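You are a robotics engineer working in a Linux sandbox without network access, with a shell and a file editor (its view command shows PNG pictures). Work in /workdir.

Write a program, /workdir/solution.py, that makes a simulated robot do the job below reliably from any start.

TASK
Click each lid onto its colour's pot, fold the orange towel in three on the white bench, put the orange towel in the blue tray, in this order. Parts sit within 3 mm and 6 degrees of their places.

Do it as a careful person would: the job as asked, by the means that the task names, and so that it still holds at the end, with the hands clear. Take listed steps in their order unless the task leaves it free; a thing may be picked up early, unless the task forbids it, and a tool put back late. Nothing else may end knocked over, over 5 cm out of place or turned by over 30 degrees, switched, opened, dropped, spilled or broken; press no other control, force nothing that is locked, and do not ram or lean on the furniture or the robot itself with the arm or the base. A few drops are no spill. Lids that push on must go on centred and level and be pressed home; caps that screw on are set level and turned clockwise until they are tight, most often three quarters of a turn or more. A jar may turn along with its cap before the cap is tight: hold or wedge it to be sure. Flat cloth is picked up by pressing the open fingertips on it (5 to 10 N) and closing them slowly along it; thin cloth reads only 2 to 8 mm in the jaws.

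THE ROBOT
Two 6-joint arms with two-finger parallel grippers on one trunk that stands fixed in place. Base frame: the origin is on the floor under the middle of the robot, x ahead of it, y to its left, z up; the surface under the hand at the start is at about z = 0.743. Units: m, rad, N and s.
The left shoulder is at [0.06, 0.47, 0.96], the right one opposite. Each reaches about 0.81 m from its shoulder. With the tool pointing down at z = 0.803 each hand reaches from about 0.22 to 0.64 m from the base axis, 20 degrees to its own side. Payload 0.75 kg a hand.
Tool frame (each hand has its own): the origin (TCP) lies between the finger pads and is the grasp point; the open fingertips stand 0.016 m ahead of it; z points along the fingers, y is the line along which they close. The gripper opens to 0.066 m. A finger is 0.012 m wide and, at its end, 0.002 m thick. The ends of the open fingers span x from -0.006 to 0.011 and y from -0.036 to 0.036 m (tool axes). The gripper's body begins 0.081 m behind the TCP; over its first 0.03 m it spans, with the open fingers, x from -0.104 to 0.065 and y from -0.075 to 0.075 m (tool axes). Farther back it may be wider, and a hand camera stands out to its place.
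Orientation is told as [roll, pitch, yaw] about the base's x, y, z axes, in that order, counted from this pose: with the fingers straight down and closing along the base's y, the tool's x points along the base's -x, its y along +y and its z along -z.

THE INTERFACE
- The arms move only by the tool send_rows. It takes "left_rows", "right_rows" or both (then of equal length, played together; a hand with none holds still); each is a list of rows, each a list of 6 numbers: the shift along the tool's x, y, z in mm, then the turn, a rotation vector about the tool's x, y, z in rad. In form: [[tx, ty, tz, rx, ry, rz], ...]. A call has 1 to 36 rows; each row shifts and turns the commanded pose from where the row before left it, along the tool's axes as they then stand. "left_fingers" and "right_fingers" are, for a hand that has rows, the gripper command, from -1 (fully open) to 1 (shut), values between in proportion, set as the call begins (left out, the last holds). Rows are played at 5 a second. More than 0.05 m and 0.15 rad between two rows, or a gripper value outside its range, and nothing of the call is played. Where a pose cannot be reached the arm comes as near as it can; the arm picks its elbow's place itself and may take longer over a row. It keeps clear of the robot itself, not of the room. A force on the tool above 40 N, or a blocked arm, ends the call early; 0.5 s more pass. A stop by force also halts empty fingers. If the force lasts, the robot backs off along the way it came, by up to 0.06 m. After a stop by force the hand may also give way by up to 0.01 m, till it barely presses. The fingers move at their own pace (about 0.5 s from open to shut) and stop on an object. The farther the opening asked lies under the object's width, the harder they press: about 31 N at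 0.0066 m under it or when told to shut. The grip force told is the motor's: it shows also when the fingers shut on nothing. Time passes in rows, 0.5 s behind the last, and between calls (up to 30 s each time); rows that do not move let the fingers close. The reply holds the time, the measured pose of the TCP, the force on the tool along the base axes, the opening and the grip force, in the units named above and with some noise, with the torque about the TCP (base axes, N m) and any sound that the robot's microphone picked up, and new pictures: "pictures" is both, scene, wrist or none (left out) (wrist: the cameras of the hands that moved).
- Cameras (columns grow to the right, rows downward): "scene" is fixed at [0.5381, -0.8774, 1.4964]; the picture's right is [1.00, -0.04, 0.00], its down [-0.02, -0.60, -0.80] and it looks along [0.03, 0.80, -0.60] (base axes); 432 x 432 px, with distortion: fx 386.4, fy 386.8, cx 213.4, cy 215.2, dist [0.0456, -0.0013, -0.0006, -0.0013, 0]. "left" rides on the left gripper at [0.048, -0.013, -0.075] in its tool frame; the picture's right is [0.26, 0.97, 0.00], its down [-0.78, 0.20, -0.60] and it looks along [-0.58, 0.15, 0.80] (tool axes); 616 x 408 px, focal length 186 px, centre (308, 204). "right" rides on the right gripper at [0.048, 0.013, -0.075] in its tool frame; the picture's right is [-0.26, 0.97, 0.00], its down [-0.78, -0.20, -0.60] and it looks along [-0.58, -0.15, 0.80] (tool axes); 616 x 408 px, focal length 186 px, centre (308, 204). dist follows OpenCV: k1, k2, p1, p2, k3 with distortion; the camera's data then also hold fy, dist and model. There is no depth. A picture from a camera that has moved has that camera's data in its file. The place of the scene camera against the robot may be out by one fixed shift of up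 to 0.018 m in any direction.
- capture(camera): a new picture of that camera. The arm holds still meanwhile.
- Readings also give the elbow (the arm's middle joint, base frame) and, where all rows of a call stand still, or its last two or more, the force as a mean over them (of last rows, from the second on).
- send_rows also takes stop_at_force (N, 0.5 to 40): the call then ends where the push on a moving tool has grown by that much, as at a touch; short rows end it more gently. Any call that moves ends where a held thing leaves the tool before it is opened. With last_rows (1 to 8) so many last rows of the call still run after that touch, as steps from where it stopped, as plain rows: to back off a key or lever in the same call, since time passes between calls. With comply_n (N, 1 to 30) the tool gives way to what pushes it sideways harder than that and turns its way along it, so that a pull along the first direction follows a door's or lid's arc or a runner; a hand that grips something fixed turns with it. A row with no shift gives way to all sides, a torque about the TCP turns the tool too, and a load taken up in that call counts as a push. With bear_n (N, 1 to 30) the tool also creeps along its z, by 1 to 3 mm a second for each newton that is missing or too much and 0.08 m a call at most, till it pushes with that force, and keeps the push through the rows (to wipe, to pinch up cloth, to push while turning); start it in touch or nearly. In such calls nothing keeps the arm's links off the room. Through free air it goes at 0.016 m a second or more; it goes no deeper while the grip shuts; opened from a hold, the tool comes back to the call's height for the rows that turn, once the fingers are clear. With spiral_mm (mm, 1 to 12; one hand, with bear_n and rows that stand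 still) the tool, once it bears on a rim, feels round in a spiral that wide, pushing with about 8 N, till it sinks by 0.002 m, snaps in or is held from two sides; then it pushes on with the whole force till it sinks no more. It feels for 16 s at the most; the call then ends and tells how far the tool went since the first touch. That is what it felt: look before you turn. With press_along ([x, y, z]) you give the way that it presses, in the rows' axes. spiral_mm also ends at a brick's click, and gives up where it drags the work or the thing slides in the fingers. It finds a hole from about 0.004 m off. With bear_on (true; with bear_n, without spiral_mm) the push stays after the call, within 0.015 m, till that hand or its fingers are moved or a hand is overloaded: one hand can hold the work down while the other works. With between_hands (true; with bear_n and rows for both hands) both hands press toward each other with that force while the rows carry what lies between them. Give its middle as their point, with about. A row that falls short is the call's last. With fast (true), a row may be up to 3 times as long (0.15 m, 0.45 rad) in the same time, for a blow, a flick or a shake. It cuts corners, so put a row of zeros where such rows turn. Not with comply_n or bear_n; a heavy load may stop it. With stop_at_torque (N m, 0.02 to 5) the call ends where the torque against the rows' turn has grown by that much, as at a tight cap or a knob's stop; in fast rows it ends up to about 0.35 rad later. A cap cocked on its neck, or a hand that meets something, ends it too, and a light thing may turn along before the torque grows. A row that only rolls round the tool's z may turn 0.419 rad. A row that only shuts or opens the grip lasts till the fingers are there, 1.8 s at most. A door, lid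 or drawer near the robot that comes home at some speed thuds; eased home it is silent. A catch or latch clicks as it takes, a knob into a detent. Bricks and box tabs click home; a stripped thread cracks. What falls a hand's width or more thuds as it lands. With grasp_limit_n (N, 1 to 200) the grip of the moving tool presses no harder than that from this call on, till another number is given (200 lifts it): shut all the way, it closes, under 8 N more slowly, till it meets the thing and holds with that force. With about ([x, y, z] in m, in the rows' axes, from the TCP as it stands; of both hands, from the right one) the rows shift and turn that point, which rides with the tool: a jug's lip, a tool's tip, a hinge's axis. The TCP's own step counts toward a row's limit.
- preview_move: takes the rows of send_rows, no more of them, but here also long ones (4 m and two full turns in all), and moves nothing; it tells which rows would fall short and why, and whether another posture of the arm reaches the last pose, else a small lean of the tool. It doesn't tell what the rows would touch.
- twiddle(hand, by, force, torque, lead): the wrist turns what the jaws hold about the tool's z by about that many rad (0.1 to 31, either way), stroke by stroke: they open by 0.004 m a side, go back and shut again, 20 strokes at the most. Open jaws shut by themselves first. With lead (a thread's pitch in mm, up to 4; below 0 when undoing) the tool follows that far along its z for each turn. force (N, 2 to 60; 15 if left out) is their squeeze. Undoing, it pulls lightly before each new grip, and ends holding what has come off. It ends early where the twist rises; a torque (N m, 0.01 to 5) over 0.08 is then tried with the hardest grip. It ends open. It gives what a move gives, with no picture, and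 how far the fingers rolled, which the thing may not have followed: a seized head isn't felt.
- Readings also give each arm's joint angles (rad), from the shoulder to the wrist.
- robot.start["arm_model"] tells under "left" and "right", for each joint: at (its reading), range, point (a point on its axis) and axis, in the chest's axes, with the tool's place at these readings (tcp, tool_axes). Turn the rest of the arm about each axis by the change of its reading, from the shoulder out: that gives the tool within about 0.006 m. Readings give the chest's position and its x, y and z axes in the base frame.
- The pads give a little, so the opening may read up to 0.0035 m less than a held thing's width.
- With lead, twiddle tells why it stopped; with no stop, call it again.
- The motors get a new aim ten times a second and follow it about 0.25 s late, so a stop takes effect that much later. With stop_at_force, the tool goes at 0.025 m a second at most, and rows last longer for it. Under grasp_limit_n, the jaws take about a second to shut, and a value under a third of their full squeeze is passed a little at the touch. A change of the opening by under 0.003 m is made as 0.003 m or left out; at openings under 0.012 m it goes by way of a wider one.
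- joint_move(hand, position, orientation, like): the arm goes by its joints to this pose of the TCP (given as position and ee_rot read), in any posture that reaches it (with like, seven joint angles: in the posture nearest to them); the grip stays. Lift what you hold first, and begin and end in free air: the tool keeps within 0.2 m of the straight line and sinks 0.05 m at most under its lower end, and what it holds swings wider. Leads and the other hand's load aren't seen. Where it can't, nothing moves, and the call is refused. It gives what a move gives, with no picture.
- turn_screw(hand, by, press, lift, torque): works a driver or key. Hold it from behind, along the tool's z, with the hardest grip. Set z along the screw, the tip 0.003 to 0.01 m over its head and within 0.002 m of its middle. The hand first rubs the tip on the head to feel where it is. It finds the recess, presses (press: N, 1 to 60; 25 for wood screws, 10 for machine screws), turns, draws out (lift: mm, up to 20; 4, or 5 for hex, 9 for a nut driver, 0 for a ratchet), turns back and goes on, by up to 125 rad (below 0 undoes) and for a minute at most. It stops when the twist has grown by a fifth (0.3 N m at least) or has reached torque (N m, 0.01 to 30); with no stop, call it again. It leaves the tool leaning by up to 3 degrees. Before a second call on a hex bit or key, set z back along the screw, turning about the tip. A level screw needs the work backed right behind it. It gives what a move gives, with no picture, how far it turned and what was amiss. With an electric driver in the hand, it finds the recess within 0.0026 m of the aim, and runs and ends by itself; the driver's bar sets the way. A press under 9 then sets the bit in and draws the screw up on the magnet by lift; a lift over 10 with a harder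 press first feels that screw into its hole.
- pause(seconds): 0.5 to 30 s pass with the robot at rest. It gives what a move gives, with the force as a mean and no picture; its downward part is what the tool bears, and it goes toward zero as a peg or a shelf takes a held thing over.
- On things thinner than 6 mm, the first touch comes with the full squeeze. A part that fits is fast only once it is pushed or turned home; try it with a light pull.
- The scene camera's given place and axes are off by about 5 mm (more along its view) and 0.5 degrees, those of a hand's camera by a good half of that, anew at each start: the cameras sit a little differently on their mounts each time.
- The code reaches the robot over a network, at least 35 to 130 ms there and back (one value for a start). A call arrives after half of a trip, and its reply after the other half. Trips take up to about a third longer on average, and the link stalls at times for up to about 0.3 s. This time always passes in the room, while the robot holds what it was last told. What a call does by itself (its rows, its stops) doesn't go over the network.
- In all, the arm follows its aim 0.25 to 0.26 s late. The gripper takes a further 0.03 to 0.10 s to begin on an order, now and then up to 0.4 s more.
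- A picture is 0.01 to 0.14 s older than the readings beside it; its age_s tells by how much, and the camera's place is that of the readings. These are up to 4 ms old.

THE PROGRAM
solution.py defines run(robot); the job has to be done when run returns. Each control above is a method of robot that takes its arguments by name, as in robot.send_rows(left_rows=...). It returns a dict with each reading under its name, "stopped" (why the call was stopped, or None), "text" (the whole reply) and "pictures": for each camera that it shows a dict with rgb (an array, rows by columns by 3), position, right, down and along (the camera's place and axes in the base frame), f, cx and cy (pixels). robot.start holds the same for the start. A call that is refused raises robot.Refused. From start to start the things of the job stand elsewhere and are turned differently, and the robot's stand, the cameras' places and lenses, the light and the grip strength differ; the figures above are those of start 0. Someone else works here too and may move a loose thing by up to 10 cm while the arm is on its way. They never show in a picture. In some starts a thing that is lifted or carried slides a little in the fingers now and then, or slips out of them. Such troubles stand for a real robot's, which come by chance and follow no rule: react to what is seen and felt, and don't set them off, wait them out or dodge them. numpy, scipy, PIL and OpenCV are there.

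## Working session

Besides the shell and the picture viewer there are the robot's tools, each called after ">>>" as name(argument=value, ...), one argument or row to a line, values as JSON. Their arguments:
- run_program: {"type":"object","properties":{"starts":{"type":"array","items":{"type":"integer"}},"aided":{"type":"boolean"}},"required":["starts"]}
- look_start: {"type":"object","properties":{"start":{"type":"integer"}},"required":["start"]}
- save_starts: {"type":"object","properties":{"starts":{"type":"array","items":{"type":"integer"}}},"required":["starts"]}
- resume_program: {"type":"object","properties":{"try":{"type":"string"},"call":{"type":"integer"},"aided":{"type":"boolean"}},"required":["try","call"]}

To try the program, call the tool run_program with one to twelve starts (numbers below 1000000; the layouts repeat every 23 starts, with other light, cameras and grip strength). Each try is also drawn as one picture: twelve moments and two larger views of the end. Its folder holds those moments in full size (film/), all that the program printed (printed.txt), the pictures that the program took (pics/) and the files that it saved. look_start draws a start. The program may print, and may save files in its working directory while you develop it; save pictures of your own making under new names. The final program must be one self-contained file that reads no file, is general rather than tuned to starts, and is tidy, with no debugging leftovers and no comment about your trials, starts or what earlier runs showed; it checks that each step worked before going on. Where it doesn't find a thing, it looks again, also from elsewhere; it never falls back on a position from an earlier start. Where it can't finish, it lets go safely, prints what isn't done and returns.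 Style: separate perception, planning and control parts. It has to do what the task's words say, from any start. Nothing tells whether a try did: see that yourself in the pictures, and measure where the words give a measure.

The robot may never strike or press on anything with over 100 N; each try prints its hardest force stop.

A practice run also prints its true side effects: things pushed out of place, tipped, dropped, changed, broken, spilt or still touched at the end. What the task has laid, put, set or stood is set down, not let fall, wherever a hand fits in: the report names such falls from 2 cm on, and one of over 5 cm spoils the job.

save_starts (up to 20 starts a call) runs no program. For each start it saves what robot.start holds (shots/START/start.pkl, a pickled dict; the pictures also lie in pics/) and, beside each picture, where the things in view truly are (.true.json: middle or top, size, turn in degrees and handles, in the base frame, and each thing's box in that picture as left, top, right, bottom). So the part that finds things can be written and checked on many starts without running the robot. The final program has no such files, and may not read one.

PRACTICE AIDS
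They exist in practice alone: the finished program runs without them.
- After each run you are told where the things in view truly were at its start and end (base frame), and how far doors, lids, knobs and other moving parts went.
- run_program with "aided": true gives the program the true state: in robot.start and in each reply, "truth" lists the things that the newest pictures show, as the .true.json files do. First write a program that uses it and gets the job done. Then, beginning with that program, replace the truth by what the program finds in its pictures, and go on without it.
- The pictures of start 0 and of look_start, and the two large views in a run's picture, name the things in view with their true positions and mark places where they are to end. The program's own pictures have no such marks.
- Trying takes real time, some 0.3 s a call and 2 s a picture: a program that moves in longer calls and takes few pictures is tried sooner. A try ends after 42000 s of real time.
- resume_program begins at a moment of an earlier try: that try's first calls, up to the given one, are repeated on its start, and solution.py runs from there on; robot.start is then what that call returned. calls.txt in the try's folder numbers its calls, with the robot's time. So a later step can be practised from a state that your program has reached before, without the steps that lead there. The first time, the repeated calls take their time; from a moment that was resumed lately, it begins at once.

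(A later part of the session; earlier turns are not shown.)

View /workdir/runs/062_start375/film.png

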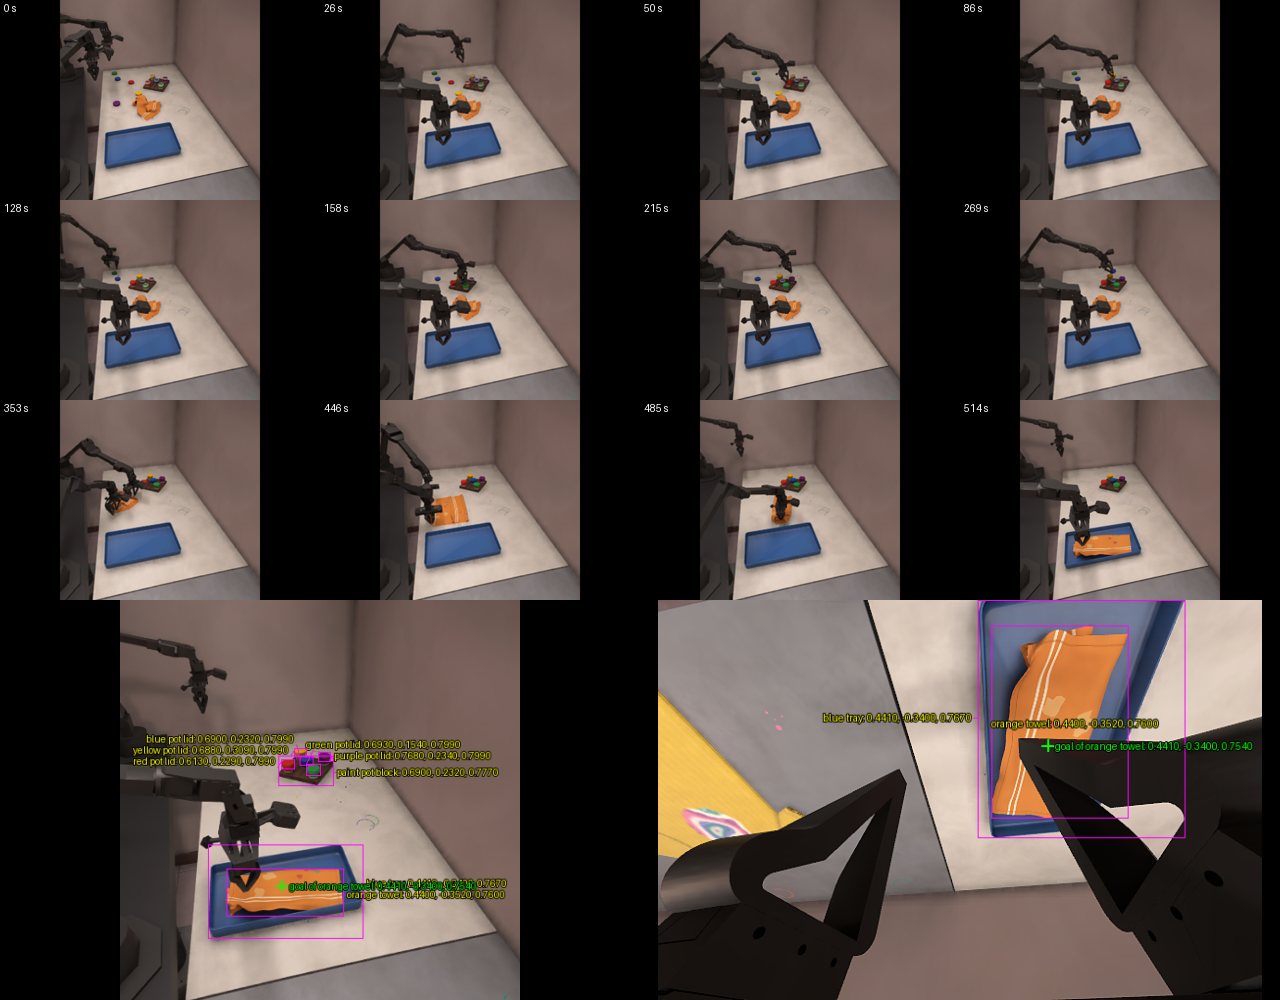

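View /workdir/view/a.jpg

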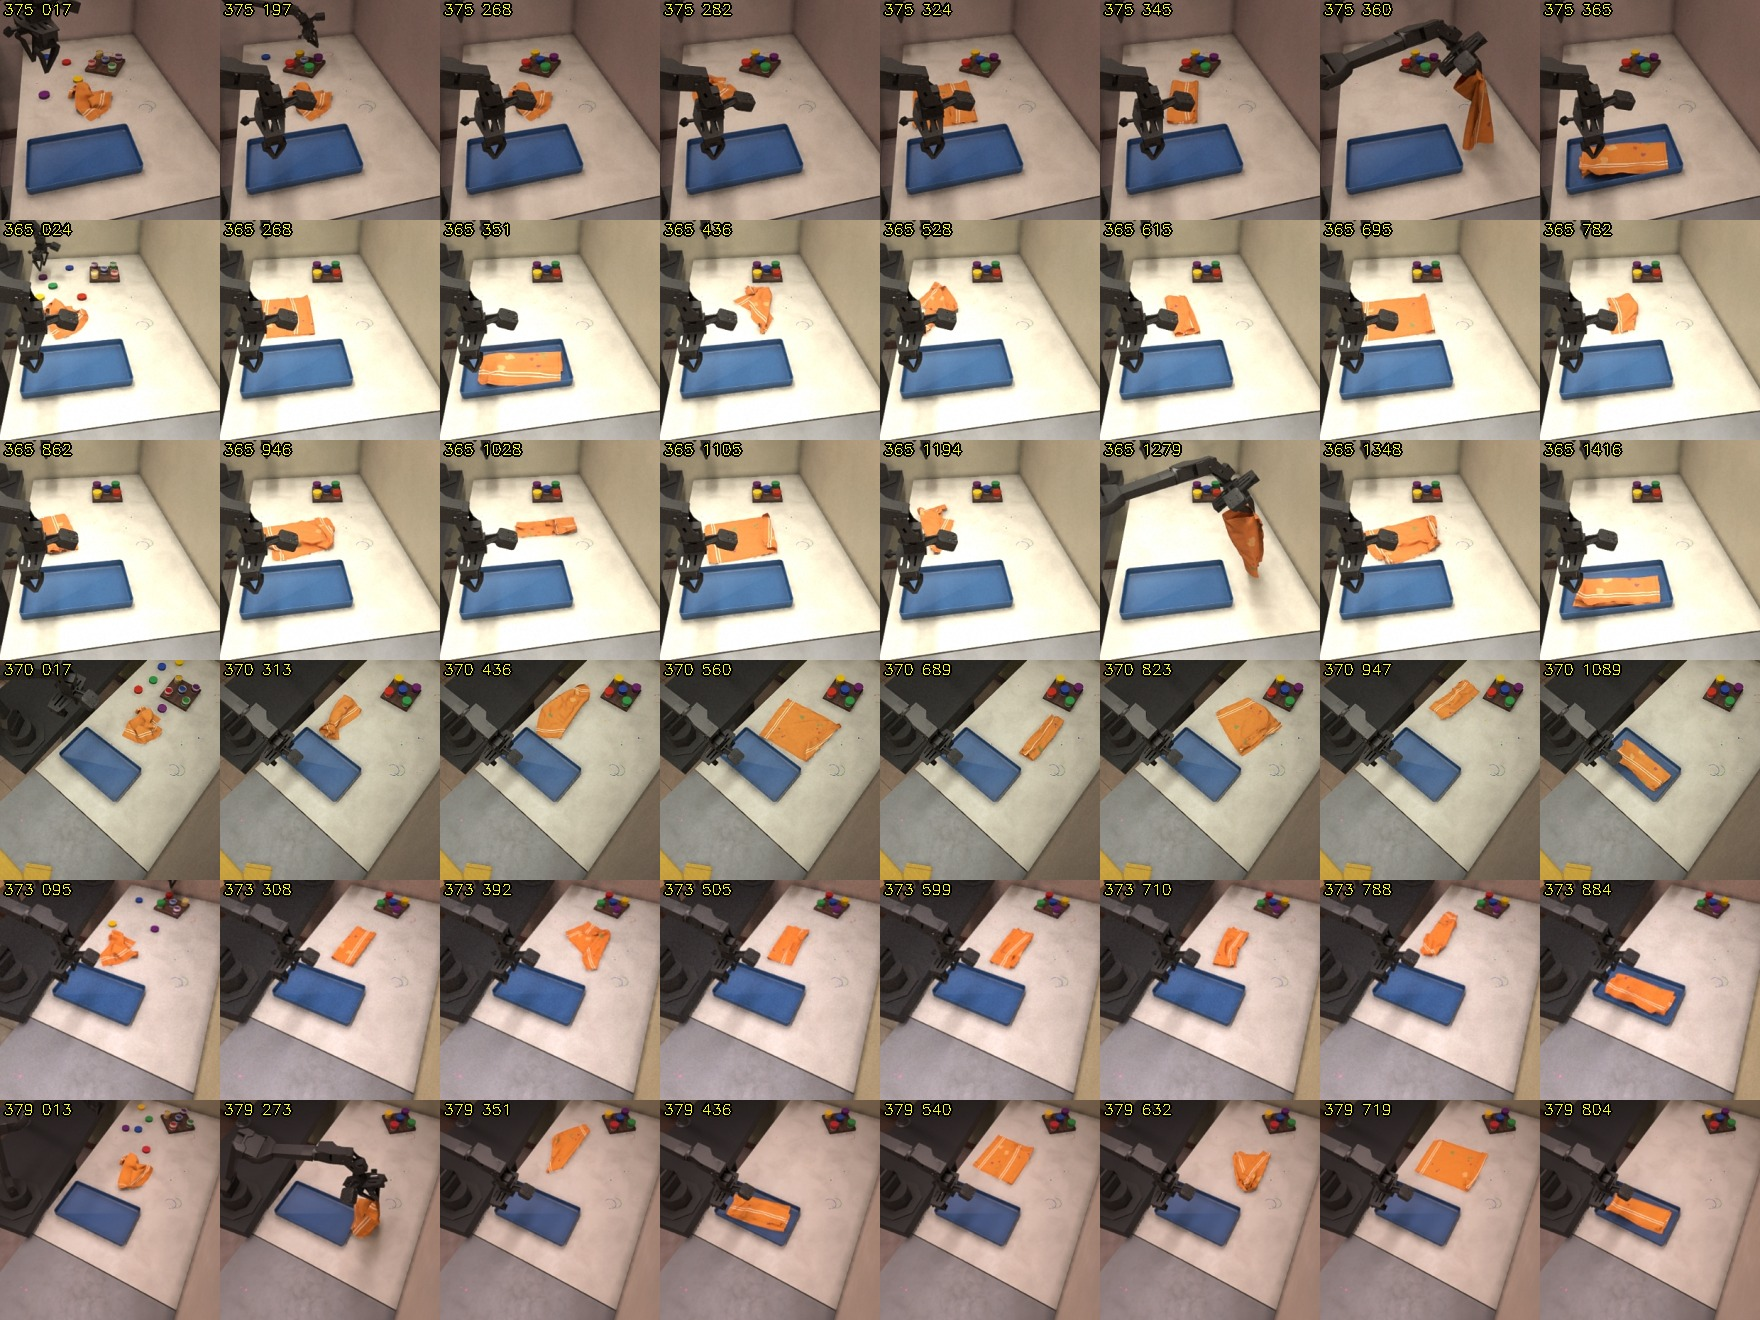

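```bash
cd /workdir; cmp solution.py final_061.py && echo same
```

```text
same
```

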